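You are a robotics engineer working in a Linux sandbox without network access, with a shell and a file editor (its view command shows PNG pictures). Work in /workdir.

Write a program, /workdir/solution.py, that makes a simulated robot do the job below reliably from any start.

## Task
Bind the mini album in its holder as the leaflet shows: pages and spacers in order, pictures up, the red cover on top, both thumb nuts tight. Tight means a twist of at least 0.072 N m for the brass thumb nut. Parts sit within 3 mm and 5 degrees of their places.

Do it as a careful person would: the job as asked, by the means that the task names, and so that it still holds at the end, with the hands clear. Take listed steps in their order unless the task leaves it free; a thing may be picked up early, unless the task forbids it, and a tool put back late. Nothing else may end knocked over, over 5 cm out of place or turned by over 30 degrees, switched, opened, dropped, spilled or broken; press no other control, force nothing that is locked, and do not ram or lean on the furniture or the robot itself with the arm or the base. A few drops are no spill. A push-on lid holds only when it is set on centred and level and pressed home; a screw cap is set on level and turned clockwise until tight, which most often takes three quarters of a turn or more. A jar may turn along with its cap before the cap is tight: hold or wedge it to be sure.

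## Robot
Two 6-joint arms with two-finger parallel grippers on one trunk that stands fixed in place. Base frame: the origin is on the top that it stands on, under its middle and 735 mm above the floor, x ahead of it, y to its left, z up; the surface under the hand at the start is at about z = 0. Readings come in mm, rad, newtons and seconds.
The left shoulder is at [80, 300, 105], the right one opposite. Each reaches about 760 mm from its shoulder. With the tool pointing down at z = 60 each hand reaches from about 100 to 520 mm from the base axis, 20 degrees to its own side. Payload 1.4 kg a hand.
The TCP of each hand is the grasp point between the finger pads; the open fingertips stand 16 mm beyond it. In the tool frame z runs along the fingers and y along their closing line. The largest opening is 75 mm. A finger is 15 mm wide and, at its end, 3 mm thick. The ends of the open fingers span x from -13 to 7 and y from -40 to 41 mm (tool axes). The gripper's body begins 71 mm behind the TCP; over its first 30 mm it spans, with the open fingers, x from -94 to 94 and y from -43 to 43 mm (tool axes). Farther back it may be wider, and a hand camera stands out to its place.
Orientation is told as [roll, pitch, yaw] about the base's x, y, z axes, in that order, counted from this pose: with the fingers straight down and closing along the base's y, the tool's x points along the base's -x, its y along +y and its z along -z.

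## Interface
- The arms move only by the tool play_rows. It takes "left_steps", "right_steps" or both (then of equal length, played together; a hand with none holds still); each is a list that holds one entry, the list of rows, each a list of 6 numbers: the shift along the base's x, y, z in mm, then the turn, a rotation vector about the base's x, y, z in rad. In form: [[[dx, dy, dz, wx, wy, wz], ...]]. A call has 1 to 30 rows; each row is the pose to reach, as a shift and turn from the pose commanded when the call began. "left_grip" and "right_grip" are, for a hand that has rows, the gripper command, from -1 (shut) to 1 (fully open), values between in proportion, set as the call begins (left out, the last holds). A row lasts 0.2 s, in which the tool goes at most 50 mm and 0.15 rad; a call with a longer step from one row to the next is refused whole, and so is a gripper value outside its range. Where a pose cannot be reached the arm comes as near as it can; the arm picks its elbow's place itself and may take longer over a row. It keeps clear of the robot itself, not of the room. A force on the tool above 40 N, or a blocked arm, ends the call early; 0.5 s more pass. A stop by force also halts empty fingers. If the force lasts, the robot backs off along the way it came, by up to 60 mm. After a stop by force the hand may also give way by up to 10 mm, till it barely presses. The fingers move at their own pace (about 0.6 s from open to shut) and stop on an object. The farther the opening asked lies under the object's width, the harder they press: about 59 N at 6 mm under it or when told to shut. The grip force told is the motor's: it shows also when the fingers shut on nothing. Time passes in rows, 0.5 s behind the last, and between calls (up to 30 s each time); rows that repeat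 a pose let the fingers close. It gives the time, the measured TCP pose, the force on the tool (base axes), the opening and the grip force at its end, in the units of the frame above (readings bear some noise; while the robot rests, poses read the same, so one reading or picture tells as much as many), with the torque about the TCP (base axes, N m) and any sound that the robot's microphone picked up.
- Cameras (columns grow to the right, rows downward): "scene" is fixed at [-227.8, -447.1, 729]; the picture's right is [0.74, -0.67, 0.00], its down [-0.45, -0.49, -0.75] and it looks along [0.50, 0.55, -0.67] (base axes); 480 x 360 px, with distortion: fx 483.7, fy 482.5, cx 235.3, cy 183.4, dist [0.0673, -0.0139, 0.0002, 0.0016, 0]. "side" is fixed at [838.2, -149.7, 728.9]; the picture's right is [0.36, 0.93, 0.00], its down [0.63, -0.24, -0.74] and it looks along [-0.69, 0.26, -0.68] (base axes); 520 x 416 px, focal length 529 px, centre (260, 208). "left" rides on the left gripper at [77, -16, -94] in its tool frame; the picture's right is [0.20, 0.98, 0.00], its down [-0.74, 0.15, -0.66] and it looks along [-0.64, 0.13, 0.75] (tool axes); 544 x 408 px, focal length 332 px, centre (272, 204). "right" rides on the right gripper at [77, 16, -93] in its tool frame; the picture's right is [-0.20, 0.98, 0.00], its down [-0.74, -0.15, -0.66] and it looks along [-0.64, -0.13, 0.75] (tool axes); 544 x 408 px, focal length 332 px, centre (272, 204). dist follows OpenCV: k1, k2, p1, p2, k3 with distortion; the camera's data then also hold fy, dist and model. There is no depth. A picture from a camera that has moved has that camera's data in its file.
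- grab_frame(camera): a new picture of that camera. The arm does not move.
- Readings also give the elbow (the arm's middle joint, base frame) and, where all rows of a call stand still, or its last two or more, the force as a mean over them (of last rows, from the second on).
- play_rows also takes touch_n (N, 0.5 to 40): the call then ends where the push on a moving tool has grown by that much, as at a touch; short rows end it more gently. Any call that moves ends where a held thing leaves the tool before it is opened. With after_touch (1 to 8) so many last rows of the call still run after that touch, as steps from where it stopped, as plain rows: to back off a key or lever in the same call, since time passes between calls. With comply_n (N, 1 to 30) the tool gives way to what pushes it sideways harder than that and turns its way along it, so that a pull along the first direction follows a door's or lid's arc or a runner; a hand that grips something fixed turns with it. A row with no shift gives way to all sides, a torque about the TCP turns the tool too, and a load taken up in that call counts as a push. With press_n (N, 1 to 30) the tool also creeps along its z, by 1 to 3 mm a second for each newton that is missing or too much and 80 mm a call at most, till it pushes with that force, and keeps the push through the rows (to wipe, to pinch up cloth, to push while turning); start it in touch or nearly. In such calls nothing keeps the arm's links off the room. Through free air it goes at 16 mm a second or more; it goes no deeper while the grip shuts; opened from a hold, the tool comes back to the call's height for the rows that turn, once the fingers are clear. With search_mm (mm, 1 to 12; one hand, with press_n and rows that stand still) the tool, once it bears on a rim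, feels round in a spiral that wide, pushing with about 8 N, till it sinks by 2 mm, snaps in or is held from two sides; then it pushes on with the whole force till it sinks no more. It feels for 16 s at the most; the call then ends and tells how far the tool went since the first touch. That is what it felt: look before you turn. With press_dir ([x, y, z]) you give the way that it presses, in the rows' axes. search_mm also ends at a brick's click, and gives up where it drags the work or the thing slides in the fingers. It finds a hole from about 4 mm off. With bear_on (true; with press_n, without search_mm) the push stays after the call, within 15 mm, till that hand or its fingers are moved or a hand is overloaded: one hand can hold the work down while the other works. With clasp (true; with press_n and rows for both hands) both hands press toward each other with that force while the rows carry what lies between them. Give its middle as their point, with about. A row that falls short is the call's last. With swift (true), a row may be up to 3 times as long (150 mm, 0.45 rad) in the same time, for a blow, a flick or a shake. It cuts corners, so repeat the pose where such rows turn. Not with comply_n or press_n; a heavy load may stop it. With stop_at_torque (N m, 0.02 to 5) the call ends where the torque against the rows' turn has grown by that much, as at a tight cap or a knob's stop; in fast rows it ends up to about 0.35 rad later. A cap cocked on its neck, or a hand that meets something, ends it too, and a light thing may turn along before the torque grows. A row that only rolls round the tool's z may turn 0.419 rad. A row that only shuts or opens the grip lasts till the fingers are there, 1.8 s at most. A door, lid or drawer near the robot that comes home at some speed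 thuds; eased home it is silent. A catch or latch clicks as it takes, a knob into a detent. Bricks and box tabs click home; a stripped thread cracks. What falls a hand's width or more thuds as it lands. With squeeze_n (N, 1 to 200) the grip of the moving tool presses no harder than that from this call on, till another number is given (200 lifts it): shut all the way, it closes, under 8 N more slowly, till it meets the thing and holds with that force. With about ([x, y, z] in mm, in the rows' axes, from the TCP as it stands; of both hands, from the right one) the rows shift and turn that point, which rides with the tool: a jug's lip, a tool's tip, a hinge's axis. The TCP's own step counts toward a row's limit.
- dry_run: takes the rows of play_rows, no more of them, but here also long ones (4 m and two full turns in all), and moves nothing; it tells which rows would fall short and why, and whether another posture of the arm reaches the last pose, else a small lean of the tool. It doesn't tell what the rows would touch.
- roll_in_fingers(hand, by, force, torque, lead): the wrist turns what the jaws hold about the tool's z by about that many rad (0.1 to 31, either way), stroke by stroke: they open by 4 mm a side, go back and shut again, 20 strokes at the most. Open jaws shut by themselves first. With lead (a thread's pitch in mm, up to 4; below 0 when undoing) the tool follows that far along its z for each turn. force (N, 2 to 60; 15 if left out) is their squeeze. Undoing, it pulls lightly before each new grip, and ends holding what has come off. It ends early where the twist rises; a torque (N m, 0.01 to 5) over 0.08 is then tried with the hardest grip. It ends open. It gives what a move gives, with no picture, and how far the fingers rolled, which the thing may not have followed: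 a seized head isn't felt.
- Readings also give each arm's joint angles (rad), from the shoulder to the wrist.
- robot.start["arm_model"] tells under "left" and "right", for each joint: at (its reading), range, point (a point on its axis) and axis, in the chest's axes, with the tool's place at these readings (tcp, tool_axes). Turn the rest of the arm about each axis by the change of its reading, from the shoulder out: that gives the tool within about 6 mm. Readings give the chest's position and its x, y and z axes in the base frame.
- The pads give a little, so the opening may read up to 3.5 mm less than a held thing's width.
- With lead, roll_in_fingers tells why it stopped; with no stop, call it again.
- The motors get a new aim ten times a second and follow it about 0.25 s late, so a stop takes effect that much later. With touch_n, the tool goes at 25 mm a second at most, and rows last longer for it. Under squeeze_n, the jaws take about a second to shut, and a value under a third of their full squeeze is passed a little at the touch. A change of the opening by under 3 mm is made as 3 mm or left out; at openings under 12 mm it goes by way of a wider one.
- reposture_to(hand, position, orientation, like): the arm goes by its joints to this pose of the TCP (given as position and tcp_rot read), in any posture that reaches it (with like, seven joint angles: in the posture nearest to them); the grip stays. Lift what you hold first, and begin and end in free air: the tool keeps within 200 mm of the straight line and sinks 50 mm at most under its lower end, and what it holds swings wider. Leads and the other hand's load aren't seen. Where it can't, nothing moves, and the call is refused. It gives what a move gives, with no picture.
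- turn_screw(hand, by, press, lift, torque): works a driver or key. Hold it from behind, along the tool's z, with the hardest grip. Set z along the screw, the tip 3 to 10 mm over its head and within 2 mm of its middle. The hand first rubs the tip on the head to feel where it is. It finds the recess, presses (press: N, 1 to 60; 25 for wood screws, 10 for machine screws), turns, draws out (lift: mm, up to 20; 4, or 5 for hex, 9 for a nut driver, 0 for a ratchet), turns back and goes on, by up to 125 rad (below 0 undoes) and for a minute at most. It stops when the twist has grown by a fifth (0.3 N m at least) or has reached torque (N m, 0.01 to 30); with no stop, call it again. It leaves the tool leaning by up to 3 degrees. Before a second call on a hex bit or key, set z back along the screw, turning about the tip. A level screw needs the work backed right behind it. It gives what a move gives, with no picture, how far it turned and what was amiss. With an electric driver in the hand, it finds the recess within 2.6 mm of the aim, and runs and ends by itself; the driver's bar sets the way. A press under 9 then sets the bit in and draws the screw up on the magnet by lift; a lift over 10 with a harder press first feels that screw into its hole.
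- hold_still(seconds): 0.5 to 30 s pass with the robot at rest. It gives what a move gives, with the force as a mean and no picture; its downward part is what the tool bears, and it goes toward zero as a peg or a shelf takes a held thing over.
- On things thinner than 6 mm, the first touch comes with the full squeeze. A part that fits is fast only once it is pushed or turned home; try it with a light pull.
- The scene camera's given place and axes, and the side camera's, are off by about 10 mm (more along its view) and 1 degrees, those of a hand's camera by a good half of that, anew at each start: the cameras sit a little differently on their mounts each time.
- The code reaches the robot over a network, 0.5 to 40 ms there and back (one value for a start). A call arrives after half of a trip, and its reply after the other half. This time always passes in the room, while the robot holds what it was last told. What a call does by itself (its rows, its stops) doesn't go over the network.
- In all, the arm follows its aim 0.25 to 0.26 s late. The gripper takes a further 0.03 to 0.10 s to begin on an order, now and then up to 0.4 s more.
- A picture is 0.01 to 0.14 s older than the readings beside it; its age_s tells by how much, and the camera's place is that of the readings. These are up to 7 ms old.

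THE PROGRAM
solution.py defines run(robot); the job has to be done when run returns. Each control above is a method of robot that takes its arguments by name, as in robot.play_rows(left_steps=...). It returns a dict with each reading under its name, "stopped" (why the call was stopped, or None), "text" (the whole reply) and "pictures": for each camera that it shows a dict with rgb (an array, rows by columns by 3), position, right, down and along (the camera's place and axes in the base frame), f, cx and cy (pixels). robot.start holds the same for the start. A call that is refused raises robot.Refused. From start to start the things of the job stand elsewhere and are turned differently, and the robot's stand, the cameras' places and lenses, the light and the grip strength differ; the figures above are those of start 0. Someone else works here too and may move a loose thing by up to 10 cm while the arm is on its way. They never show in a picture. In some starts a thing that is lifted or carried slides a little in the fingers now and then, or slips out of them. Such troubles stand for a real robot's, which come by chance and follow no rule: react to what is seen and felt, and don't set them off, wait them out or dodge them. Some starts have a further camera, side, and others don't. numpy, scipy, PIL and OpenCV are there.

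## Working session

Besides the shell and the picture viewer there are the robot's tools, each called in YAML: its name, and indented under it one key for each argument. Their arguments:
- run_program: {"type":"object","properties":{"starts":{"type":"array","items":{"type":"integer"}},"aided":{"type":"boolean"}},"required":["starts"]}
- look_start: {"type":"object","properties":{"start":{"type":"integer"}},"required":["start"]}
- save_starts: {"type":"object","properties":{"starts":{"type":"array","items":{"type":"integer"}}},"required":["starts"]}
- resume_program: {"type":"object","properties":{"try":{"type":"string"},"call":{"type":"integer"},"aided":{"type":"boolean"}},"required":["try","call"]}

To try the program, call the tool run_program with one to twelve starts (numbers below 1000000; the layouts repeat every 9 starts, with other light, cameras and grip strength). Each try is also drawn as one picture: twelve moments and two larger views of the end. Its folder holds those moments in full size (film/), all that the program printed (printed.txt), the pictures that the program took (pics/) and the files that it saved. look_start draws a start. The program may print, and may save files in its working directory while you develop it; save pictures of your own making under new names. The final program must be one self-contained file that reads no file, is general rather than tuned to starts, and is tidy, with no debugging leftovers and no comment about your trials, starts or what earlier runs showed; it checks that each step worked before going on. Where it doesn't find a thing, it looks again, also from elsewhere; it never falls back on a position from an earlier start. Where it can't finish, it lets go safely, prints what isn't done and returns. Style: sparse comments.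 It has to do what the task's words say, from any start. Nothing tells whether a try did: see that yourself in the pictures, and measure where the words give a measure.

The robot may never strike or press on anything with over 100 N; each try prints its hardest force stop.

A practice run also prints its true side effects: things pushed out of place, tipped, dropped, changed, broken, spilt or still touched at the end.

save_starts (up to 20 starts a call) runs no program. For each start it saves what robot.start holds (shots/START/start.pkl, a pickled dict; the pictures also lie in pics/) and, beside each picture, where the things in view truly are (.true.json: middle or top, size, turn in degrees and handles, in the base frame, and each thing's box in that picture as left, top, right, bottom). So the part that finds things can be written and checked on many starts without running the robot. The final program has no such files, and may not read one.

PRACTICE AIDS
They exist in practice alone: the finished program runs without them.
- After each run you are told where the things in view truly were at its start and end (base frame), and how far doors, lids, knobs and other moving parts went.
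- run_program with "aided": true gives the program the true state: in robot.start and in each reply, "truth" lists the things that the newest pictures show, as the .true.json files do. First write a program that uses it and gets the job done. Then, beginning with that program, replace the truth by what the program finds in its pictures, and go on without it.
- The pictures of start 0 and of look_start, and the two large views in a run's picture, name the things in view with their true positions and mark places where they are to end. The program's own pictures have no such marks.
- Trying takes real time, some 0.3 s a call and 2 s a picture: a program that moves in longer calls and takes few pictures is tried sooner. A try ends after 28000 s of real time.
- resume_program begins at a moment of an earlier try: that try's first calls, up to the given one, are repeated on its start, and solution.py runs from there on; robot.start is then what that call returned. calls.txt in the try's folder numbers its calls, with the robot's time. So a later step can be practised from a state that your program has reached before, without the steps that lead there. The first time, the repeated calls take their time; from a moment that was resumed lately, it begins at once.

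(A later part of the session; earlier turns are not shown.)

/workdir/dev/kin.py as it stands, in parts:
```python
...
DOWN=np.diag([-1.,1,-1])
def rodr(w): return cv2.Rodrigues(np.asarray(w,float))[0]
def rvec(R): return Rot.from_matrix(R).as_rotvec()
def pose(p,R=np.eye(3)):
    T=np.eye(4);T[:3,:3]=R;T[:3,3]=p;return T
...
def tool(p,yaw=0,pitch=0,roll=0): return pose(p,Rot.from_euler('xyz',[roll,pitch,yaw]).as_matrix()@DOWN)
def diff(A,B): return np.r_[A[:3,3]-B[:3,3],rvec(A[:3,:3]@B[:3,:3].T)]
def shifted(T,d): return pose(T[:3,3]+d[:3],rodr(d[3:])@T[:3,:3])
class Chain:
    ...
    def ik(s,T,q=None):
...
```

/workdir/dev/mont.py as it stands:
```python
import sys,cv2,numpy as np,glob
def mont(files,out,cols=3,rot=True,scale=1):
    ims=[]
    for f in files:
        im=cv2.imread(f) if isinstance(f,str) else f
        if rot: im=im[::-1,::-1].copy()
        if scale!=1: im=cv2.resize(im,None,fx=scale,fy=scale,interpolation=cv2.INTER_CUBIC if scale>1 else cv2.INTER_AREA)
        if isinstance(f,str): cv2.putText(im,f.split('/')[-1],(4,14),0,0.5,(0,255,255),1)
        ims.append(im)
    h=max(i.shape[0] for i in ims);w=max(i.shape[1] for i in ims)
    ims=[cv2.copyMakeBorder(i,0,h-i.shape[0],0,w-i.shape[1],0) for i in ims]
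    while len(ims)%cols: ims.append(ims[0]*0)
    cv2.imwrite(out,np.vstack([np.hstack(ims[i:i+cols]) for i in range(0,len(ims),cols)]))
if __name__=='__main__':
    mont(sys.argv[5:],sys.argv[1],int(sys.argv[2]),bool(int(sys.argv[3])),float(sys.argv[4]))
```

```bash
cd /workdir; cat > dev/base1.py <<'E'
import pickle
LOG=[]
def dump(): pickle.dump(LOG,open('log.pkl','wb'))
class Arm:
    def __init__(s,robot,side):
        s.robot=robot; s.side=side; s.chain=Chain(robot.start,side); s.take(robot.start); s.cmd=s.T.copy()
    def take(s,r):
        s.r=r; a=r[s.side+'_tcp_rot']
        s.T=tool(r[s.side+'_position'],a[2],a[1],a[0]); s.q=np.array(r[s.side+'_joint angles'])[s.chain.k]; s.gap=r[s.side+'_finger_gap']
    def play(s,path,grip=None,**kw):
        rows=[diff(T,s.cmd).tolist() for T in path]
        a={s.side+'_steps':[rows]}
        if grip is not None: a[s.side+'_grip']=grip
        q0=s.q
        r=s.robot.play_rows(**a,**kw); s.take(r); s.cmd=path[-1]
        if r['stopped'] or 'out of reach' in r['text']: print('!!',r['stopped'],[l for l in r['text'].split('\n') if 'reach' in l]); s.cmd=s.T.copy()
        LOG.append(('move',s.side,dict(cmd=s.cmd,T=s.T,q=s.q,q0=q0,r={k:v for k,v in r.items() if k not in('pictures','truth')})))
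        return r
    def line(s,T,step=35,turn=0.12,frm=None):
        frm=s.cmd if frm is None else frm
        d=diff(T,frm); n=int(max(1,math.ceil(np.linalg.norm(d[:3])/step),math.ceil(np.linalg.norm(d[3:])/turn)))
        return [shifted(frm,d*(i+1)/n) for i in range(n)]
    def go(s,T,grip=None,step=35,**kw):
        q,e,m=s.chain.ik(T,s.q)
        if e>1 or m.min()<0.02: print('unreachable',T[:3,3],e,m.round(2)); return None
        return s.play(s.line(T,step)+[T],grip,**kw)
    def snap(s,tag,cam=None):
        r=s.robot.grab_frame(camera=cam or s.side)
        LOG.append(('pic',cam or s.side,dict(tag=tag,pic=r['pictures'][cam or s.side],T=s.T,q=s.q,gap=s.gap,truth=r.get('truth'))))
        return r
def things(r,name): return [t for t in r['truth'] if name in t['name']]
E
cat dev/kin.py dev/base1.py > solution.py; cat >> solution.py <<'E'
def run(robot):
    LOG.append(('start',None,robot.start))
    L=Arm(robot,'left'); R=Arm(robot,'right')
    rng=np.random.default_rng(1)
    for A,sg in ((L,1),(R,-1)):
        A.go(tool([340,sg*330,130]))
        A.go(tool([300,sg*450,60],yaw=sg*0.9))
        for g in (1,0.55,-0.55,-1):
            A.go(A.cmd,grip=g); A.play([A.cmd]*3); A.snap('finger')
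        A.go(tool([300,sg*330,130]),grip=1)
        pts=[(240,380,0,0),(240,290,0,0),(240,200,0,0),(340,250,-1.57,0),(330,200,0,0),(330,80,0,0),(240,80,0,0)] if sg>0 else [(220,-220,0,0),(220,-120,0,0),(220,-40,0,0),(330,-100,0,0),(350,-90,1.57,0),(200,30,0,0)]
        for x,y,yaw,p in pts:
            for z in (135,):
                if A.go(tool([x,y,z],yaw,p)): A.snap('survey')
        hx,hy=(things(A.snap('x'),'back cover')+[{'centre':[240,85]}])[0]['centre'][:2]
        for i in range(8 if sg>0 else 4):
            T=tool([hx+rng.uniform(-45,0),hy+rng.uniform(-25,25) - (sg<0)*20,rng.uniform(88,100)],rng.uniform(-0.5,0.5),rng.uniform(0,0.3) if sg>0 else 0,rng.uniform(-0.2,0.2) if sg>0 else 0.15)
            if A.go(T): A.snap('holder')
        for t in things(robot.start,'page')+things(robot.start,'front')+things(robot.start,'chipboard')[:]+things(robot.start,'nut'):
            x,y,_=t['centre']
            if 'rest' in t['name'] or (y>-20)!=(sg>0): continue
            yaw=math.radians(t['yaw']+90) if 'chip' not in t['name'] else math.radians(t['yaw']-90*sg)
            if 'nut' in t['name']: yaw=-0.5
            A.go(tool(np.r_[A.cmd[:2,3],90],Rot.from_matrix(A.cmd[:3,:3]@DOWN).as_euler('xyz')[2]))
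            T=tool([x-25*math.cos(yaw),y-25*math.sin(yaw),90],yaw)
            if A.go(T):
                T=T.copy();T[2,3]=62
                A.go(T); A.snap(t['name'])
        A.go(tool(np.r_[A.cmd[:2,3],100],Rot.from_matrix(A.cmd[:3,:3]@DOWN).as_euler('xyz')[2]))
        A.go(tool([300,sg*330,130]))
    L.go(tool([270,130,130])); R.go(tool([270,-110,100],yaw=1.57,pitch=-0.6)); R.snap('other'); L.go(L.cmd,grip=-1); L.play([L.cmd]*3); R.snap('other')
    L.go(tool([270,130,130],yaw=-1.57),grip=0);R.snap('other')
    dump()
E
```

```text
(no output)
```

run_program:
  starts: [0,3,7]
  aided: true

```text
start 0: the program ran to its end; ended at 143 s after 142 calls; force stops 0; side effects: none; picture: runs/006_start0/film.png
truly, at the start (base frame, mm): blue album page middle [227.0, -127.0, 12.0], turned -79.0 degrees; chipboard spacer middle [344.0, 234.0, 11.0], turned -1.0 degrees; yellow album page middle [203.0, 377.0, 12.0], turned -85.0 degrees; chipboard spacer middle [346.0, -73.0, 11.0], turned 4.0 degrees; pink album page middle [210.0, -41.0, 12.0], turned -79.0 degrees; chipboard spacer middle [390.0, 233.0, 11.0], turned -1.0 degrees; green album page middle [218.0, 202.0, 12.0], turned -85.0 degrees; chipboard spacer middle [392.0, -70.0, 11.0], turned 4.0 degrees; white title page middle [210.0, 289.0, 11.0], turned -85.0 degrees; album front cover middle [244.0, -214.0, 11.0], turned -79.0 degrees; brass thumb nut middle [369.0, 99.0, 6.0], turned -97.0 degrees; brass thumb nut middle [396.0, 29.0, 6.0], turned -103.0 degrees; spacer rest middle [367.0, 233.0, 5.0], turned -1.0 degrees; album leaflet middle [538.0, 226.0, 133.0], turned -92.0 degrees; letter t type block middle [549.0, -223.0, 12.0], turned 3.0 degrees; wood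 furniture strip middle [492.0, -155.0, 6.0], turned 90.0 degrees
truly, at the end (base frame, mm): blue album page middle [227.0, -127.0, 12.0], turned -79.0 degrees; chipboard spacer middle [344.0, 234.0, 11.0], turned -1.0 degrees; yellow album page middle [203.0, 377.0, 12.0], turned -85.0 degrees; chipboard spacer middle [346.0, -73.0, 11.0], turned 4.0 degrees; pink album page middle [210.0, -41.0, 12.0], turned -79.0 degrees; chipboard spacer middle [390.0, 233.0, 11.0], turned -1.0 degrees; green album page middle [218.0, 202.0, 12.0], turned -85.0 degrees; chipboard spacer middle [392.0, -70.0, 11.0], turned 4.0 degrees; white title page middle [210.0, 289.0, 11.0], turned -85.0 degrees; album front cover middle [244.0, -214.0, 11.0], turned -79.0 degrees; brass thumb nut middle [369.0, 99.0, 6.0], turned -97.0 degrees; brass thumb nut middle [396.0, 29.0, 6.0], turned -103.0 degrees; page rest middle [227.0, -127.0, 5.0], turned -79.0 degrees; album back cover middle [242.0, 85.0, 36.0], turned -90.0 degrees; spacer rest middle [369.0, -72.0, 5.0], turned 4.0 degrees; spacer rest middle [367.0, 233.0, 5.0], turned -1.0 degrees
!! None ["left hand out of reach, approached as far as the arm can: row 1 (row 1: the arm would meet the robot's body; short by 5.0 mm and 0.0 rad)"]

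start 3: the program ran to its end; ended at 143 s after 142 calls; force stops 0; side effects: none; picture: runs/006_start3/film.png
truly, at the start (base frame, mm): blue album page middle [194.0, -112.0, 12.0], turned -116.0 degrees; chipboard spacer middle [387.0, 240.0, 11.0], turned 6.0 degrees; yellow album page middle [246.0, 392.0, 12.0], turned -106.0 degrees; chipboard spacer middle [374.0, -68.0, 11.0], turned 28.0 degrees; pink album page middle [232.0, -33.0, 12.0], turned -116.0 degrees; chipboard spacer middle [433.0, 245.0, 11.0], turned 6.0 degrees; green album page middle [199.0, 223.0, 12.0], turned -106.0 degrees; chipboard spacer middle [415.0, -46.0, 11.0], turned 28.0 degrees; white title page middle [223.0, 307.0, 11.0], turned -106.0 degrees; album front cover middle [155.0, -191.0, 11.0], turned -116.0 degrees; brass thumb nut middle [435.0, 148.0, 6.0], turned -93.0 degrees; brass thumb nut middle [399.0, 72.0, 6.0], turned -88.0 degrees; spacer rest middle [410.0, 243.0, 5.0], turned 6.0 degrees; album leaflet middle [572.0, 192.0, 133.0], turned -88.0 degrees; page rest middle [223.0, 307.0, 5.0], turned -106.0 degrees; wood furniture strip middle [542.0, -155.0, 6.0], turned 90.0 degrees
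truly, at the end (base frame, mm): blue album page middle [194.0, -112.0, 12.0], turned -116.0 degrees; chipboard spacer middle [387.0, 240.0, 11.0], turned 6.0 degrees; yellow album page middle [246.0, 392.0, 12.0], turned -106.0 degrees; chipboard spacer middle [374.0, -68.0, 11.0], turned 28.0 degrees; pink album page middle [232.0, -33.0, 12.0], turned -116.0 degrees; chipboard spacer middle [433.0, 245.0, 11.0], turned 6.0 degrees; green album page middle [199.0, 223.0, 12.0], turned -106.0 degrees; chipboard spacer middle [415.0, -46.0, 11.0], turned 28.0 degrees; white title page middle [223.0, 307.0, 11.0], turned -106.0 degrees; album front cover middle [155.0, -191.0, 11.0], turned -116.0 degrees; brass thumb nut middle [435.0, 148.0, 6.0], turned -93.0 degrees; brass thumb nut middle [399.0, 72.0, 6.0], turned -88.0 degrees; album back cover middle [292.0, 85.0, 36.0], turned -90.0 degrees; page rest middle [194.0, -112.0, 5.0], turned -116.0 degrees; spacer rest middle [394.0, -57.0, 5.0], turned 28.0 degrees; spacer rest middle [410.0, 243.0, 5.0], turned 6.0 degrees
!! None ["left hand out of reach, approached as far as the arm can: row 1 (row 1: the arm would meet the robot's body; short by 5.0 mm and 0.0 rad)"]

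start 7: the program ran to its end; ended at 140 s after 139 calls; force stops 0; side effects: none; picture: runs/006_start7/film.png
truly, at the start (base frame, mm): blue album page middle [181.0, -117.0, 12.0], turned -80.0 degrees; chipboard spacer middle [377.0, 278.0, 11.0], turned 17.0 degrees; yellow album page middle [269.0, 387.0, 12.0], turned -91.0 degrees; chipboard spacer middle [415.0, -65.0, 11.0], turned 2.0 degrees; pink album page middle [165.0, -31.0, 12.0], turned -80.0 degrees; chipboard spacer middle [421.0, 291.0, 11.0], turned 17.0 degrees; green album page middle [267.0, 211.0, 12.0], turned -91.0 degrees; chipboard spacer middle [461.0, -64.0, 11.0], turned 2.0 degrees; white title page middle [268.0, 299.0, 11.0], turned -91.0 degrees; album front cover middle [197.0, -204.0, 11.0], turned -80.0 degrees; brass thumb nut middle [410.0, 105.0, 6.0], turned -75.0 degrees; brass thumb nut middle [321.0, -7.0, 6.0], turned -122.0 degrees; spacer rest middle [399.0, 284.0, 5.0], turned 17.0 degrees; album leaflet middle [568.0, 317.0, 133.0], turned -91.0 degrees; page rest middle [268.0, 299.0, 5.0], turned -91.0 degrees; wood furniture strip middle [542.0, -155.0, 6.0], turned 90.0 degrees
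truly, at the end (base frame, mm): blue album page middle [181.0, -117.0, 12.0], turned -80.0 degrees; chipboard spacer middle [377.0, 278.0, 11.0], turned 17.0 degrees; yellow album page middle [269.0, 387.0, 12.0], turned -91.0 degrees; chipboard spacer middle [415.0, -65.0, 11.0], turned 2.0 degrees; pink album page middle [165.0, -31.0, 12.0], turned -80.0 degrees; chipboard spacer middle [421.0, 291.0, 11.0], turned 17.0 degrees; green album page middle [267.0, 211.0, 12.0], turned -91.0 degrees; chipboard spacer middle [461.0, -64.0, 11.0], turned 2.0 degrees; white title page middle [268.0, 299.0, 11.0], turned -91.0 degrees; album front cover middle [197.0, -204.0, 11.0], turned -80.0 degrees; brass thumb nut middle [410.0, 105.0, 6.0], turned -75.0 degrees; brass thumb nut middle [321.0, -7.0, 6.0], turned -122.0 degrees; album back cover middle [292.0, 85.0, 36.0], turned -90.0 degrees; page rest middle [181.0, -117.0, 5.0], turned -80.0 degrees; spacer rest middle [438.0, -65.0, 5.0], turned 2.0 degrees; page rest middle [268.0, 299.0, 5.0], turned -91.0 degrees
unreachable [461.87248742 -88.98477068  90.        ] 0.000209656966735413 [ 2.45  1.13  0.58 -0.07  1.54  1.02]
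```

```bash
cd /workdir; python3 - <<'E'
import sys;sys.path.insert(0,'dev')
import pickle,cv2,numpy as np
from mont import mont
L=pickle.load(open('runs/006_start0/log.pkl','rb'))
P=[(s,d) for k,s,d in L if k=='pic']
print([(i,s[0],d['tag']) for i,(s,d) in enumerate(P)])
def im(i):
    a=P[i][1]['pic']['rgb'][:,:,::-1].copy(); cv2.putText(a,str(i),(4,14),0,0.5,(0,255,255),1); return a
mont([im(i) for i in [0,1,2,3,len(P)-3,len(P)-2,len(P)-1,4,5,6,7,9]],'tmp/a.png',3,False)
E
```

```text
[(0, 'l', 'finger'), (1, 'l', 'finger'), (2, 'l', 'finger'), (3, 'l', 'finger'), (4, 'l', 'survey'), (5, 'l', 'survey'), (6, 'l', 'survey'), (7, 'l', 'survey'), (8, 'l', 'survey'), (9, 'l', 'survey'), (10, 'l', 'survey'), (11, 'l', 'x'), (12, 'l', 'holder'), (13, 'l', 'holder'), (14, 'l', 'holder'), (15, 'l', 'holder'), (16, 'l', 'holder'), (17, 'l', 'holder'), (18, 'l', 'holder'), (19, 'l', 'holder'), (20, 'l', 'yellow album page'), (21, 'l', 'green album page'), (22, 'l', 'white title page'), (23, 'l', 'chipboard spacer'), (24, 'l', 'chipboard spacer'), (25, 'l', 'brass thumb nut'), (26, 'l', 'brass thumb nut'), (27, 'r', 'finger'), (28, 'r', 'finger'), (29, 'r', 'finger'), (30, 'r', 'finger'), (31, 'r', 'survey'), (32, 'r', 'survey'), (33, 'r', 'survey'), (34, 'r', 'survey'), (35, 'r', 'survey'), (36, 'r', 'survey'), (37, 'r', 'x'), (38, 'r', 'holder'), (39, 'r', 'holder'), (40, 'r', 'holder'), (41, 'r', 'holder'), (42, 'r', 'blue album page'), (43, 'r', 'pink album page'), (44, 'r', 'album front cover'), (45, 'r', 'chipboard spacer'), (46, 'r', 'chipboard spacer'), (47, 'r', 'other'), (48, 'r', 'other'), (49, 'r', 'other')]
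```

View /workdir/tmp/a.png

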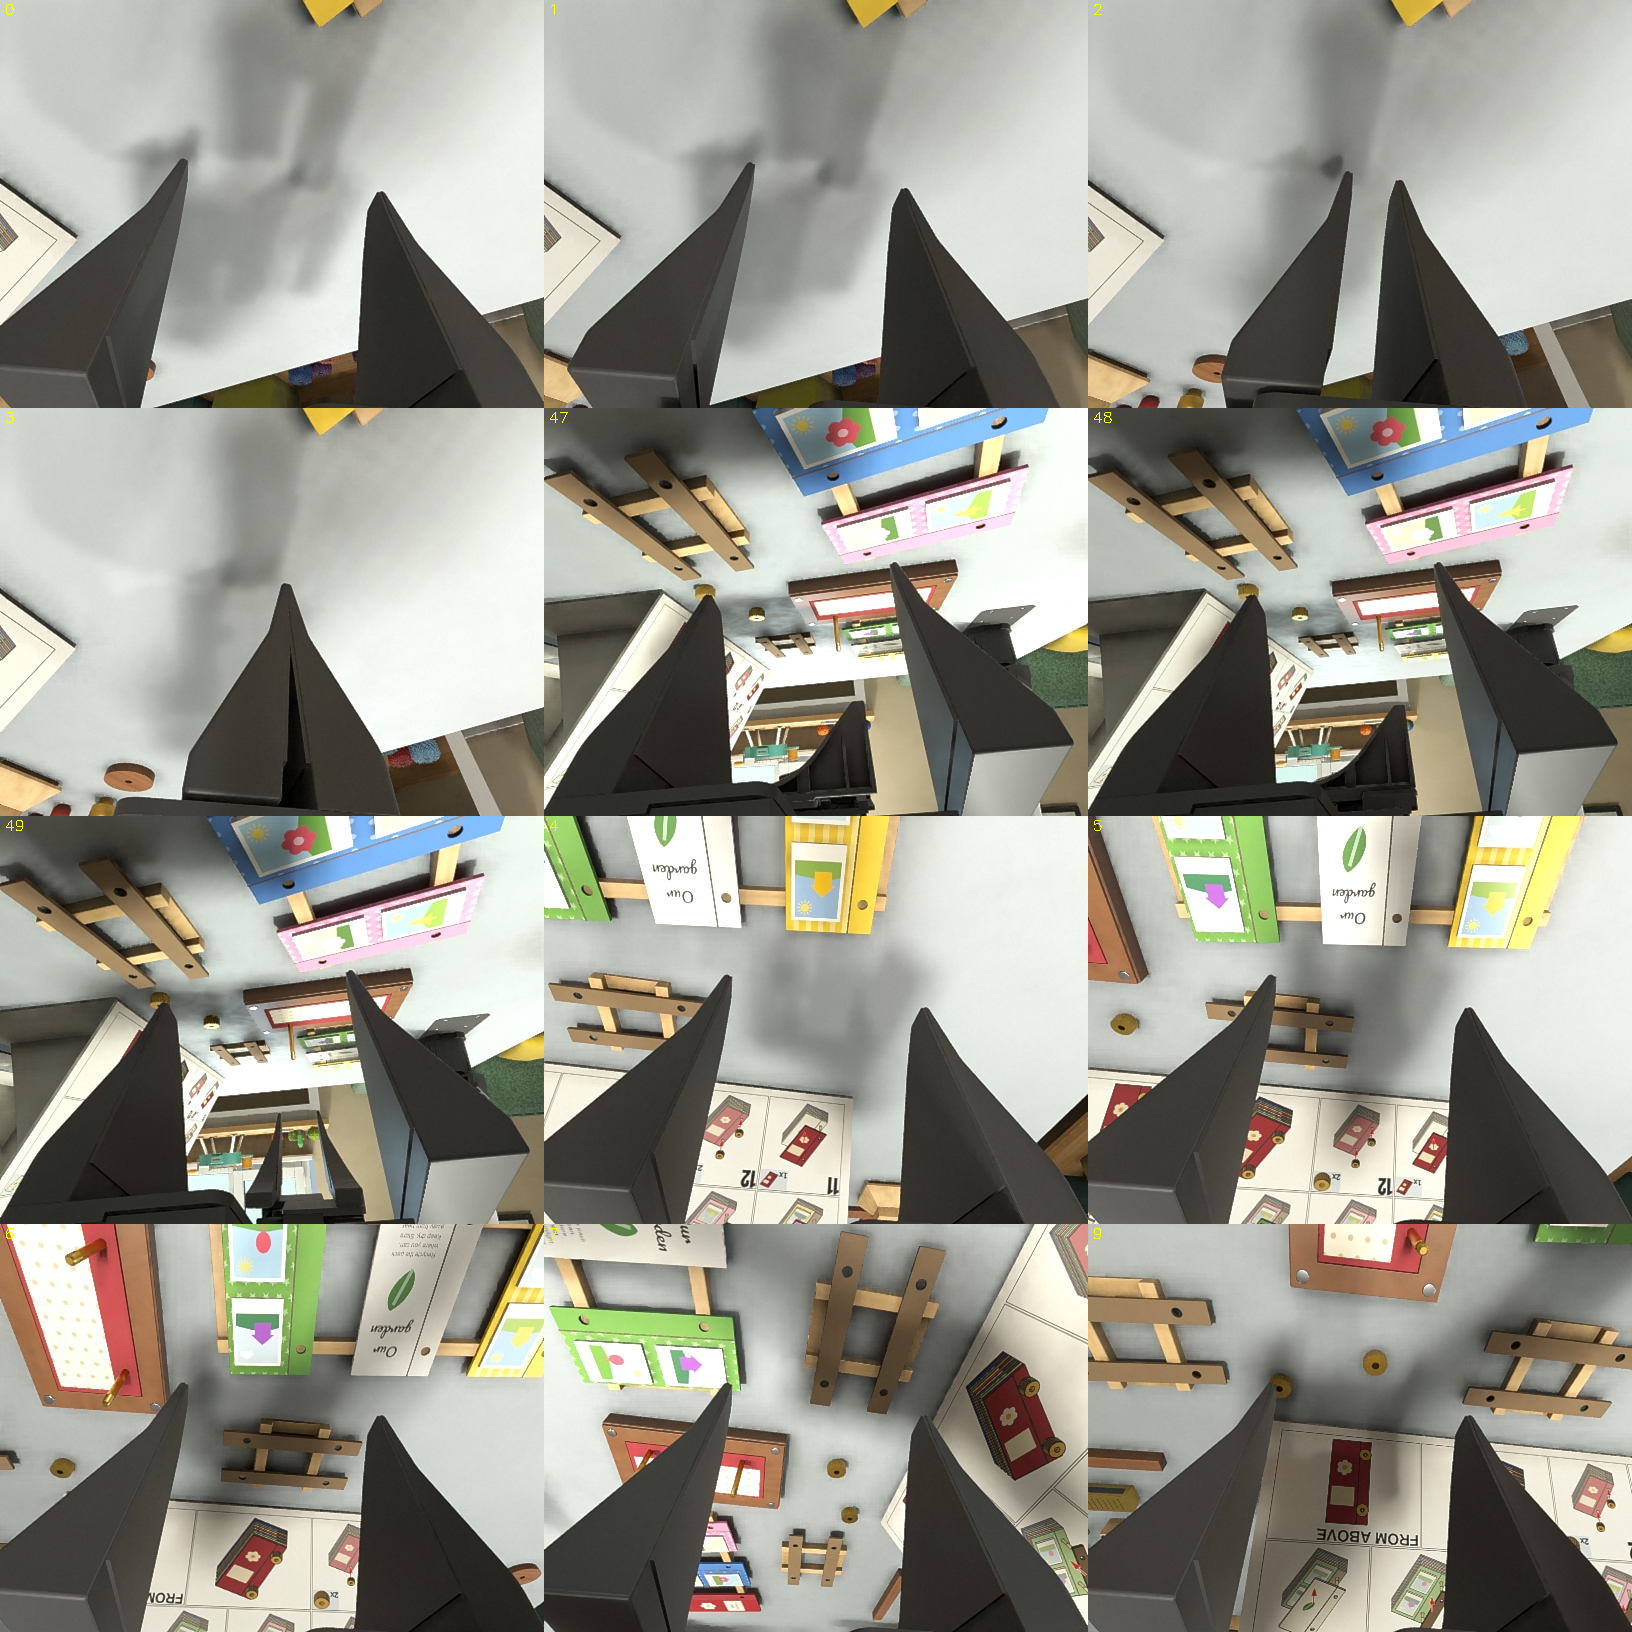

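```bash
cd /workdir; cat > dev/data.py <<'E'
import pickle,cv2,numpy as np
from mont import mont
def pics(run):
    L=pickle.load(open(f'/workdir/runs/{run}/log.pkl','rb'))
    P=[]
    for k,s,d in L:
        if k=='pic': d['side']=s; P.append(d)
    return P
def bgr(d,label=None):
    a=d['pic']['rgb'][:,:,::-1].copy()
    if label is not None: cv2.putText(a,str(label),(4,14),0,0.5,(0,255,255),1)
    return a
def zoom(im,x,y,w=100,h=100,s=5): return cv2.resize(im[y:y+h,x:x+w],None,fx=s,fy=s,interpolation=cv2.INTER_CUBIC)
E
python3 - <<'E'
import sys;sys.path.insert(0,'dev')
from data import *
P=pics('006_start3')
mont([bgr(P[i],i) for i in [12,15,20,22,23,25,38,42,44]],'tmp/a.png',3,False)
P=pics('006_start0')
g=lambda a:(255*(a/255.)**0.55).astype(np.uint8)
mont([g(zoom(bgr(P[47]),220,285,123,123,4)),g(zoom(bgr(P[49]),230,285,123,123,4)),g(zoom(bgr(P[0]),140,145,82,82,6)),g(zoom(bgr(P[0]),345,180,82,82,6)),g(zoom(bgr(P[2]),240,160,82,82,6)),g(zoom(bgr(P[3]),245,165,82,82,6))],'tmp/b.png',3,False)
for k,s,d in pickle.load(open('runs/006_start0/log.pkl','rb')):
    if k=='move' and 'reach' in d['r']['text']: print(d['T'])
E
```

```text
[[-9.95673400e-01 -9.17994238e-02 -1.43995136e-02  1.74700000e+02]
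 [-9.18612704e-02  9.95764968e-01  3.69270844e-03  3.73000000e+02]
 [ 1.39995427e-02  4.99948918e-03 -9.99889503e-01  6.92000000e+01]
 [ 0.00000000e+00  0.00000000e+00  0.00000000e+00  1.00000000e+00]]
```

View /workdir/tmp/a.png

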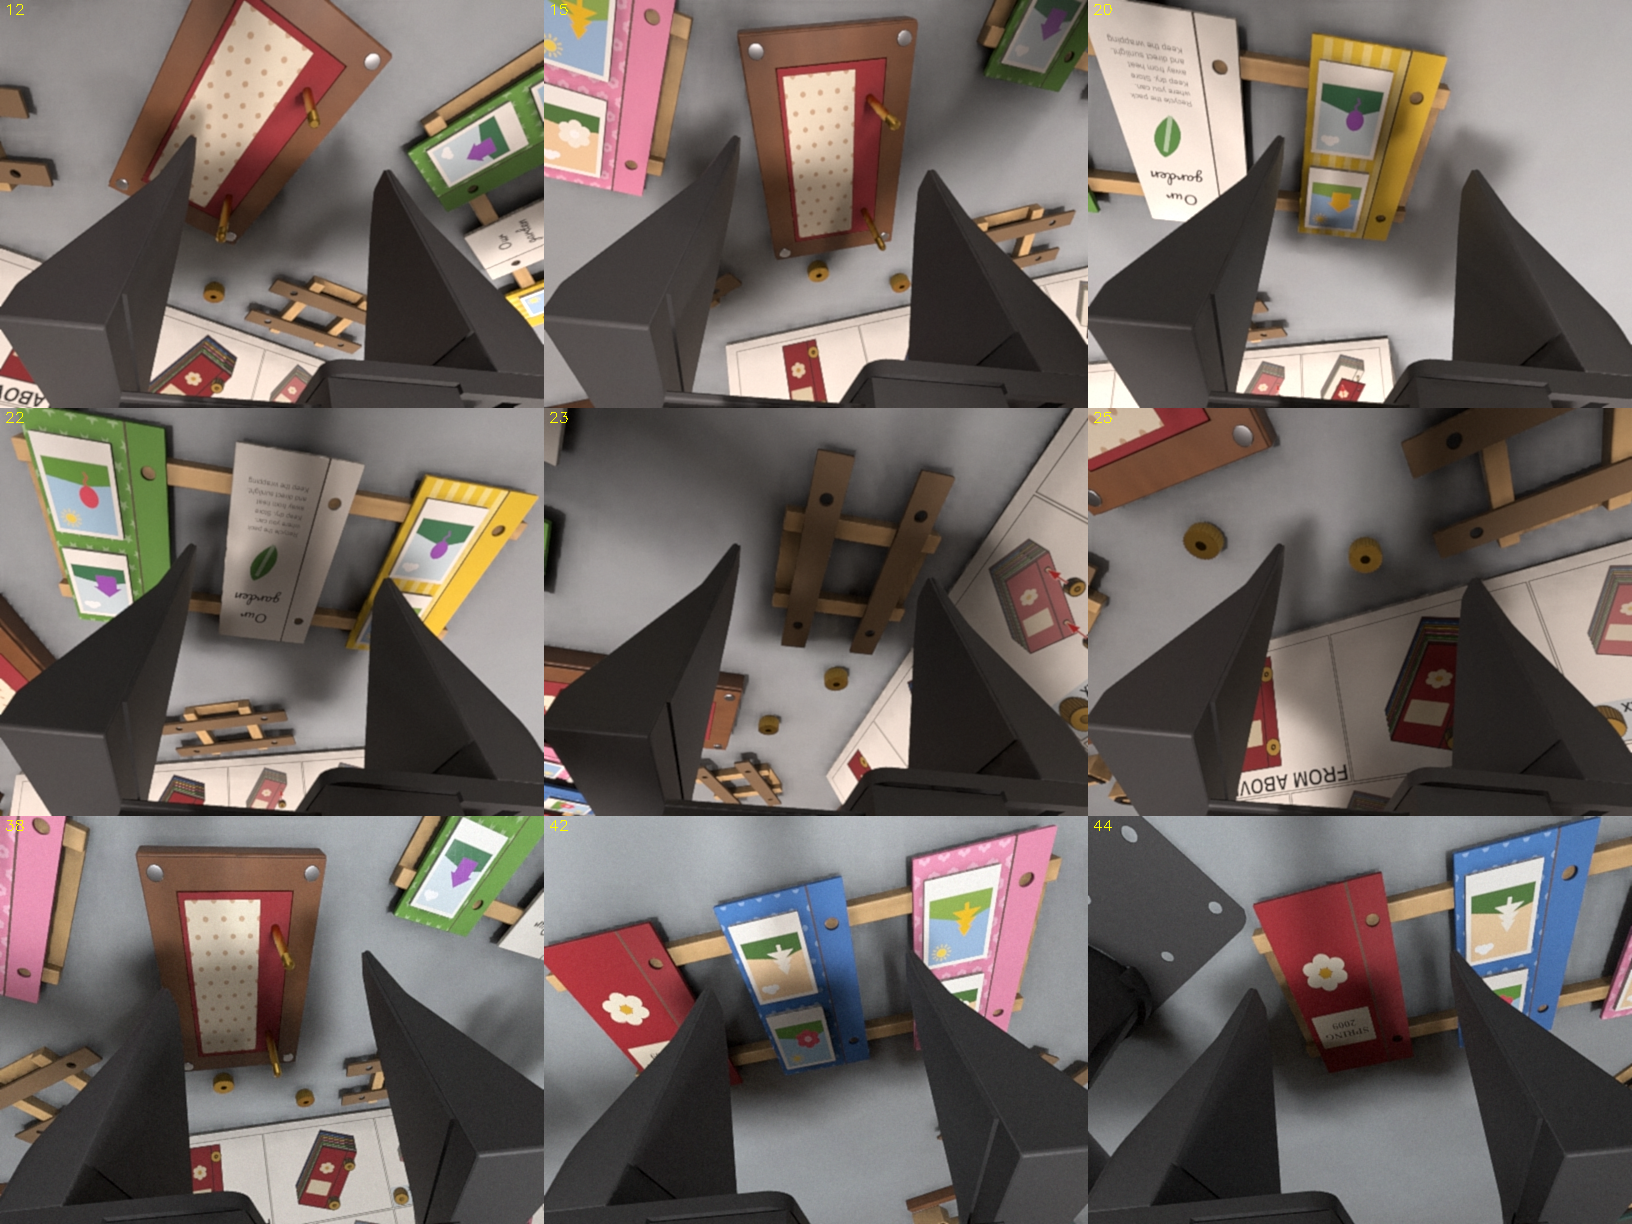

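View /workdir/tmp/b.png

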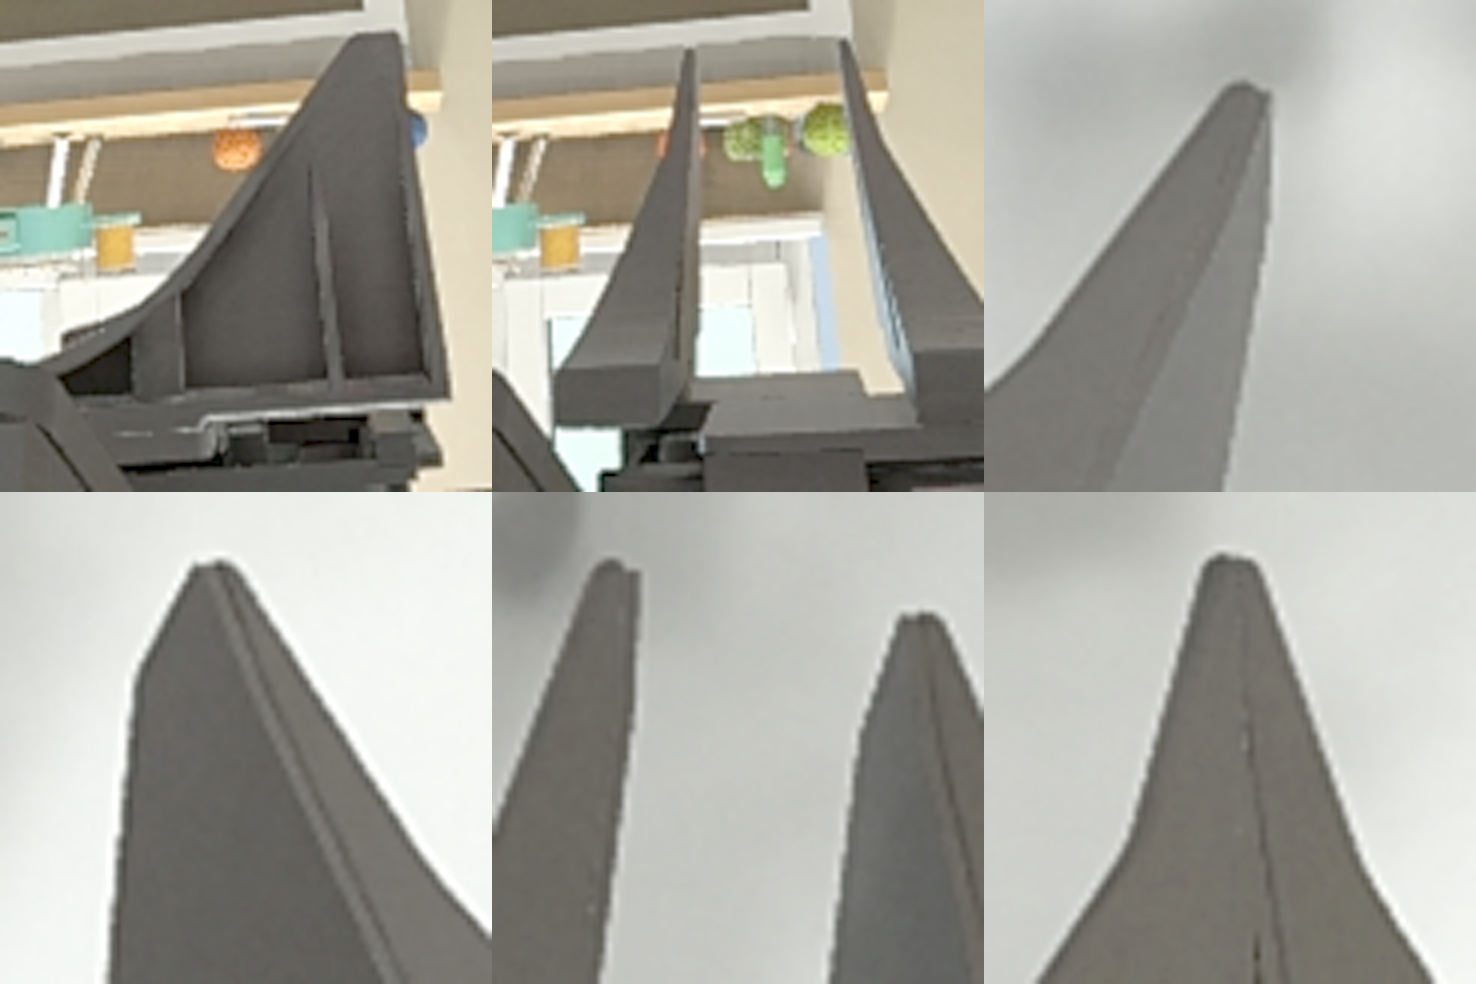

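```bash
cd /workdir; cat > dev/geo0.py <<'E'
import sys;sys.path.insert(0,'/workdir/dev')
from kin import *
from data import *
np.set_printoptions(precision=2,suppress=True,linewidth=160)
def camT(p): return pose(p['position'],Rot.from_matrix(np.c_[p['right'],p['down'],p['along']]).as_matrix())
F=331.9;C=np.array([271.5,203.5])
def proj(T,P):
    X=P@T[:3,:3].T+T[:3,3]; return X[...,:2]/X[...,2:]*F+C
def seg(a,b,st=2.):
    a=np.array(a,float);b=np.array(b,float);n=max(2,int(np.linalg.norm(b-a)/st));t=(np.arange(n)+.5)/n
    return np.c_[a+t[:,None]*(b-a),np.tile((b-a)/np.linalg.norm(b-a),(n,1))]
def circ(c,r,n=20):
    t=np.arange(n)*2*np.pi/n
    return np.c_[c[0]+r*np.cos(t),c[1]+r*np.sin(t),np.full(n,c[2]),-np.sin(t),np.cos(t),0*t]
def rect(x,y,z): return [seg([x,-y,z],[x,y,z]),seg([x,y,z],[-x,y,z]),seg([-x,y,z],[-x,-y,z]),seg([-x,-y,z],[x,-y,z])]
def rectify(im,T,z=0,ext=(85,55),s=6):
    xs=np.arange(-ext[0]*s,ext[0]*s+1)/s;ys=np.arange(-ext[1]*s,ext[1]*s+1)/s
    X,Y=np.meshgrid(xs,-ys);uv=proj(T,np.stack([X,Y,0*X+z],-1)).astype(np.float32)
    return cv2.remap(im,uv[...,0],uv[...,1],cv2.INTER_CUBIC)
def pnp(P,uv):
    K=np.array([[F,0,C[0]],[0,F,C[1]],[0,0,1]])
    ok,r,t=cv2.solvePnP(np.array(P,float),np.array(uv,float),K,None,flags=cv2.SOLVEPNP_IPPE)
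    r,t=cv2.solvePnPRefineLM(np.array(P,float),np.array(uv,float),K,None,r,t)
    return pose(t.ravel(),rodr(r.ravel()))
def edges(im,T,S,r):
    uv=proj(T,S[:,:3]);t=proj(T,S[:,:3]+0.1*S[:,3:6])-uv;t/=np.linalg.norm(t,axis=1)[:,None];n=np.c_[t[:,1],-t[:,0]]
    o=np.arange(-r-1,r+1.01,0.25);G=0
    for k in(-1,0,1):
        X=(uv[:,None]+k*t[:,None]+o[None,:,None]*n[:,None]).astype(np.float32)
        G=G+cv2.remap(im,X[...,0],X[...,1],cv2.INTER_CUBIC)/3
    g=np.linalg.norm(G[:,6:]-G[:,:-6],axis=2);o=o[3:-3]
    i=np.clip(g.argmax(1),1,len(o)-2);a=np.arange(len(i));l,m,rr=g[a,i-1],g[a,i],g[a,i+1]
    d=o[i]+0.25*0.5*(l-rr)/np.minimum(l-2*m+rr,-1e-6)
    ok=(uv[:,0]>3)&(uv[:,0]<540)&(uv[:,1]>3)&(uv[:,1]<404)&(m>=l)&(m>=rr)&(m>8)
    return uv+d[:,None]*n,n,ok,d
from scipy.optimize import least_squares
def fit(im,T,S,rs=(4,3,2,2)):
    im=im.astype(np.float32)
    for r in rs:
        e,n,ok,d=edges(im,T,S,r)
        f=lambda x:((proj(T@pose(x[:3],rodr(x[3:]/100)),S[ok,:3])-e[ok])*n[ok]).sum(1)
        s=least_squares(f,np.zeros(6),loss='cauchy',f_scale=r/8);T=T@pose(s.x[:3],rodr(s.x[3:]/100))
    return T,np.median(np.abs(s.fun))
E
python3 - <<'E'
import sys;sys.path.insert(0,'dev')
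from geo0 import *
P=pics('006_start3')
# yellow page (pic 20), holder (pic 15); corners: near-free, near-hinge, far-hinge, far-free
Q=[[-60,-29,0],[-60,29,0],[60,29,0],[60,-29,0]]
out=[]
T=pnp(Q,[(224,37),(358,56),(298,240),(210,234)]);im=bgr(P[20]);T,e=fit(im,T,np.vstack(rect(60,29,0)[:2]+[rect(60,29,0)[3],rect(60,29,-3)[2]]));print(T,e);out.append(rectify(im,T))
T=pnp(Q,[(233,68),(341,59),(327,235),(250,241)]);im=bgr(P[15]);T,e=fit(im,T,np.vstack(rect(60,29,0)),(2,2));print(T,e);out.append(rectify(im,T))
def grid(a):
    for x in range(-80,81,10): cv2.line(a,((x+85)*6,0),((x+85)*6,14),(0,255,255),1);cv2.putText(a,str(x),((x+85)*6-10,28),0,0.4,(0,255,255))
    for y in range(-50,51,10): cv2.line(a,(0,(55-y)*6),(14,(55-y)*6),(0,255,255),1);cv2.putText(a,str(y),(16,(55-y)*6+4),0,0.4,(0,255,255))
    return a
mont([grid(a) for a in out],'tmp/a.png',1,False)
E
```

```text
[[ -0.17   0.99   0.02  -1.18]
 [  0.73   0.11   0.68 -21.85]
 [  0.67   0.13  -0.73 179.16]
 [  0.     0.     0.     1.  ]] 0.1535398718245611
[[  0.04   0.98   0.2   11.13]
 [  0.81  -0.15   0.56 -25.14]
 [  0.58   0.14  -0.8  207.79]
 [  0.     0.     0.     1.  ]] 0.3737597174607741
```

View /workdir/tmp/a.png

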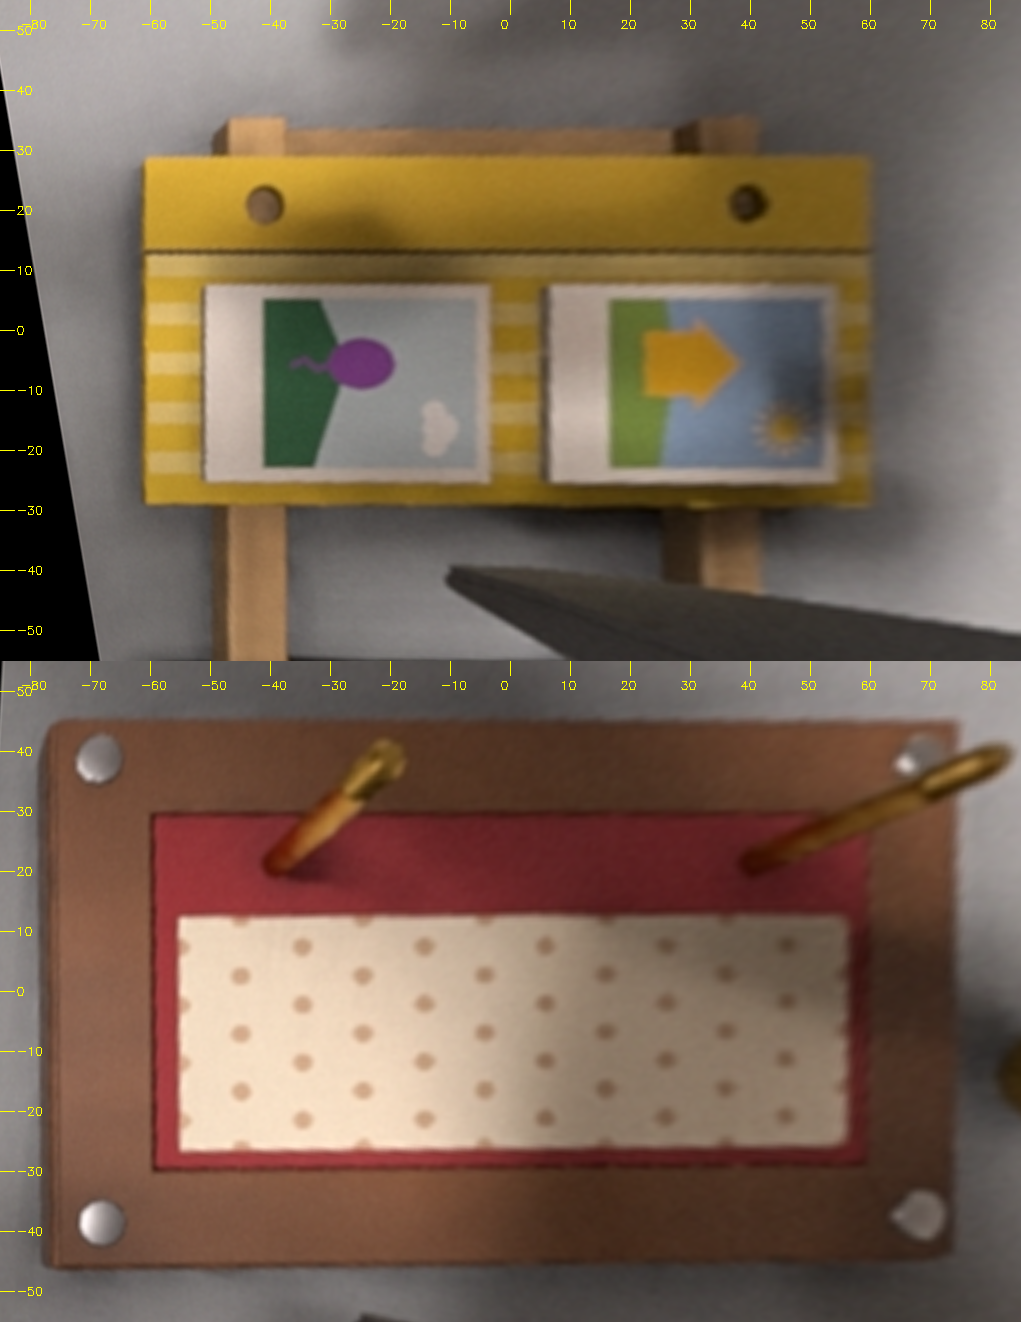

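```bash
cd /workdir; cat > dev/geo1.py <<'E'
from geo0 import *
import json
def holder_samples(p,T):
    a,b,sx,sy,sr,sz,lx,ly0,ly1=p[:9]
    cam=inv(T)[:3,3];S=[]
    for s in rect(a,b,0):
        out=np.r_[s[0,4],-s[0,3],0]
        if (cam-s[0,:3])@out<0: S.append(s)
        else: S.append(s*[1,1,1,1,1,1])
    S+= [circ((i*sx,j*sy,sz),sr,14) for i in(-1,1) for j in(-1,1)]
    S+=[seg([lx,ly0,0.1],[lx,ly1,0.1],2.01),seg([-lx,ly0,0.1],[-lx,ly1,0.1],2.01),seg([-lx,ly0,0.1],[lx,ly0,0.1],2.01),seg([-lx,ly1,0.1],[lx,ly1,0.1],2.01)]
    return S
def detect_rect(im,Tc,z,a,b,near,rad=40,yaws=np.radians(np.arange(-12,13,2))):
    # coarse search over shift, yaw and camera tilt
    g=cv2.GaussianBlur(np.log(im.astype(np.float32)+25),(0,0),1.0)
    gx=cv2.Sobel(g,5,1,0);gy=cv2.Sobel(g,5,0,1);m=np.sqrt((gx**2+gy**2).sum(2));m=m/(m+0.5)
    m=cv2.GaussianBlur(m,(0,0),1.5)
    S=np.vstack(rect(a,b,0)+rect(60,29,0))[::2,:3];res=[]
    dx,dy=np.meshgrid(np.arange(-rad,rad+1,2.),np.arange(-rad,rad+1,2.));D=np.c_[dx.ravel(),dy.ravel(),0*dx.ravel()]
    for tx in(-.06,-.03,0,.03,.06):
      for ty in(-.06,-.03,0,.03,.06):
        Tc2=pose(Tc[:3,3],rodr([tx,ty,0])@Tc[:3,:3])
        for y in yaws:
            R=rodr([0,0,y]);X=(S@R.T)[None]+D[:,None]+[near[0],near[1],z]
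            uv=proj(inv(Tc2),X).astype(np.float32);sc=cv2.remap(m,uv[...,0],uv[...,1],cv2.INTER_LINEAR).mean(1);i=sc.argmax()
            res.append((sc[i],inv(Tc2)@pose(D[i]+[near[0],near[1],z],R)))
    res.sort(key=lambda r:-r[0]);return res[0][1]
if __name__=='__main__':
    p=[76,45,69,38,3.8,0.5,56,-26,13];out=[];obs=[]
    for run,hx in(('006_start0',242),('006_start3',292),('006_start7',292)):
        P=pics(run)
        for i,d in enumerate(P):
            if d['tag']!='holder':continue
            im=bgr(d);T=detect_rect(im,camT(d['pic']),17,76,45,(hx,85),30,np.radians(np.arange(-8,9,4)))
            T,e=fit(im,T,np.vstack(holder_samples(p,T)),(6,4,3,2,1.5))
            W=camT(d['pic'])@T
            print(run,i,d['side'],round(e,2),W[:3,3],np.degrees(rvec(W[:3,:3])))
            obs.append((run,i,T,e))
    pickle.dump(obs,open('tmp/hobs.pkl','wb'))
E
time python3 dev/geo1.py
```

```text
006_start0 12 left 0.15 [243.55  84.95  25.46] [-2.49 -0.51  5.04]
006_start0 13 left 0.17 [240.64  81.92  22.79] [ 1.9  -0.34  4.35]
006_start0 14 left 0.36 [243.66  84.74  24.84] [-1.23 -0.33  4.94]
006_start0 15 left 0.31 [239.19  83.54  23.22] [-1.77 -0.57  4.56]
006_start0 16 left 0.2 [243.51  81.87  23.32] [-1.15 -1.38  4.77]
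006_start0 17 left 0.27 [238.59  85.03  23.  ] [-1.8  -1.14  4.74]
006_start0 18 left 0.22 [239.52  83.59  23.49] [-1.59 -1.25  4.33]
006_start0 19 left 0.27 [239.61  83.45  24.41] [-1.91 -0.96  5.06]
006_start0 38 right 0.27 [237.95  96.17  22.36] [ 6.11  1.99 -3.69]
006_start0 39 right 0.1 [234.99  92.71  26.78] [ 8.74  1.5  -4.05]
006_start0 40 right 0.26 [284.85  91.82  21.43] [ 8.92  1.75 -3.92]
006_start0 41 right 0.21 [243.8   94.72  24.69] [ 5.18  1.3  -4.3 ]
006_start3 12 left 0.28 [286.09  92.16  16.07] [0.44 1.89 2.15]
006_start3 13 left 0.2 [288.31  98.32  19.62] [1.89 1.83 1.48]
006_start3 14 left 0.29 [288.93  96.5   15.11] [0.52 1.75 2.14]
006_start3 15 left 0.29 [283.94  98.95  20.86] [0.56 0.49 1.41]
006_start3 16 left 0.2 [311.64  99.07  17.33] [2.4  1.96 1.94]
006_start3 17 left 0.31 [283.54  96.64  19.71] [0.11 1.38 1.86]
006_start3 18 left 0.22 [289.68  99.98  19.66] [0.94 1.6  1.48]
006_start3 19 left 0.15 [285.07  96.95  20.88] [0.39 1.78 2.18]
006_start3 38 right 0.22 [290.75  66.85  21.63] [-2.    2.54  1.14]
006_start3 39 right 0.2 [288.1   72.11  25.15] [3.65 2.91 0.69]
006_start3 40 right 0.16 [303.87  67.62  22.59] [2.75 2.97 1.06]
006_start3 41 right 0.26 [289.58  67.81  19.52] [-2.3  2.6  1.1]
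006_start7 12 left 0.29 [294.55  82.31  14.68] [-1.21 -1.48 -2.84]
006_start7 13 left 0.24 [295.69  79.32  12.44] [-0.34 -0.78 -3.49]
006_start7 14 left 0.29 [297.72  79.47  14.88] [ 0.68 -1.82 -2.83]
006_start7 15 left 0.29 [295.64  79.14  14.19] [-0.84 -0.07 -3.18]
006_start7 16 left 0.21 [296.03  82.38  14.67] [-0.83 -0.7  -3.26]
006_start7 17 left 0.21 [293.94  81.87  14.6 ] [-2.86 -0.63 -2.91]
006_start7 18 left 0.21 [295.43  77.44  13.66] [-1.22 -0.39 -3.51]
006_start7 19 left 0.21 [294.24  80.16  14.45] [-1.29 -0.96 -2.95]
006_start7 38 right 0.24 [284.18 100.29  34.3 ] [ 4.2  -2.87 -0.06]
006_start7 39 right 0.75 [318.59  46.14  24.88] [4.62 1.09 1.73]
006_start7 40 right 0.22 [305.97 101.74  33.13] [ 5.35 -2.54 -0.33]
006_start7 41 right 0.14 [285.75 100.59  33.76] [ 4.74 -3.68 -0.23]
real	0m37.234s
user	0m36.526s
sys	0m2.960s
```

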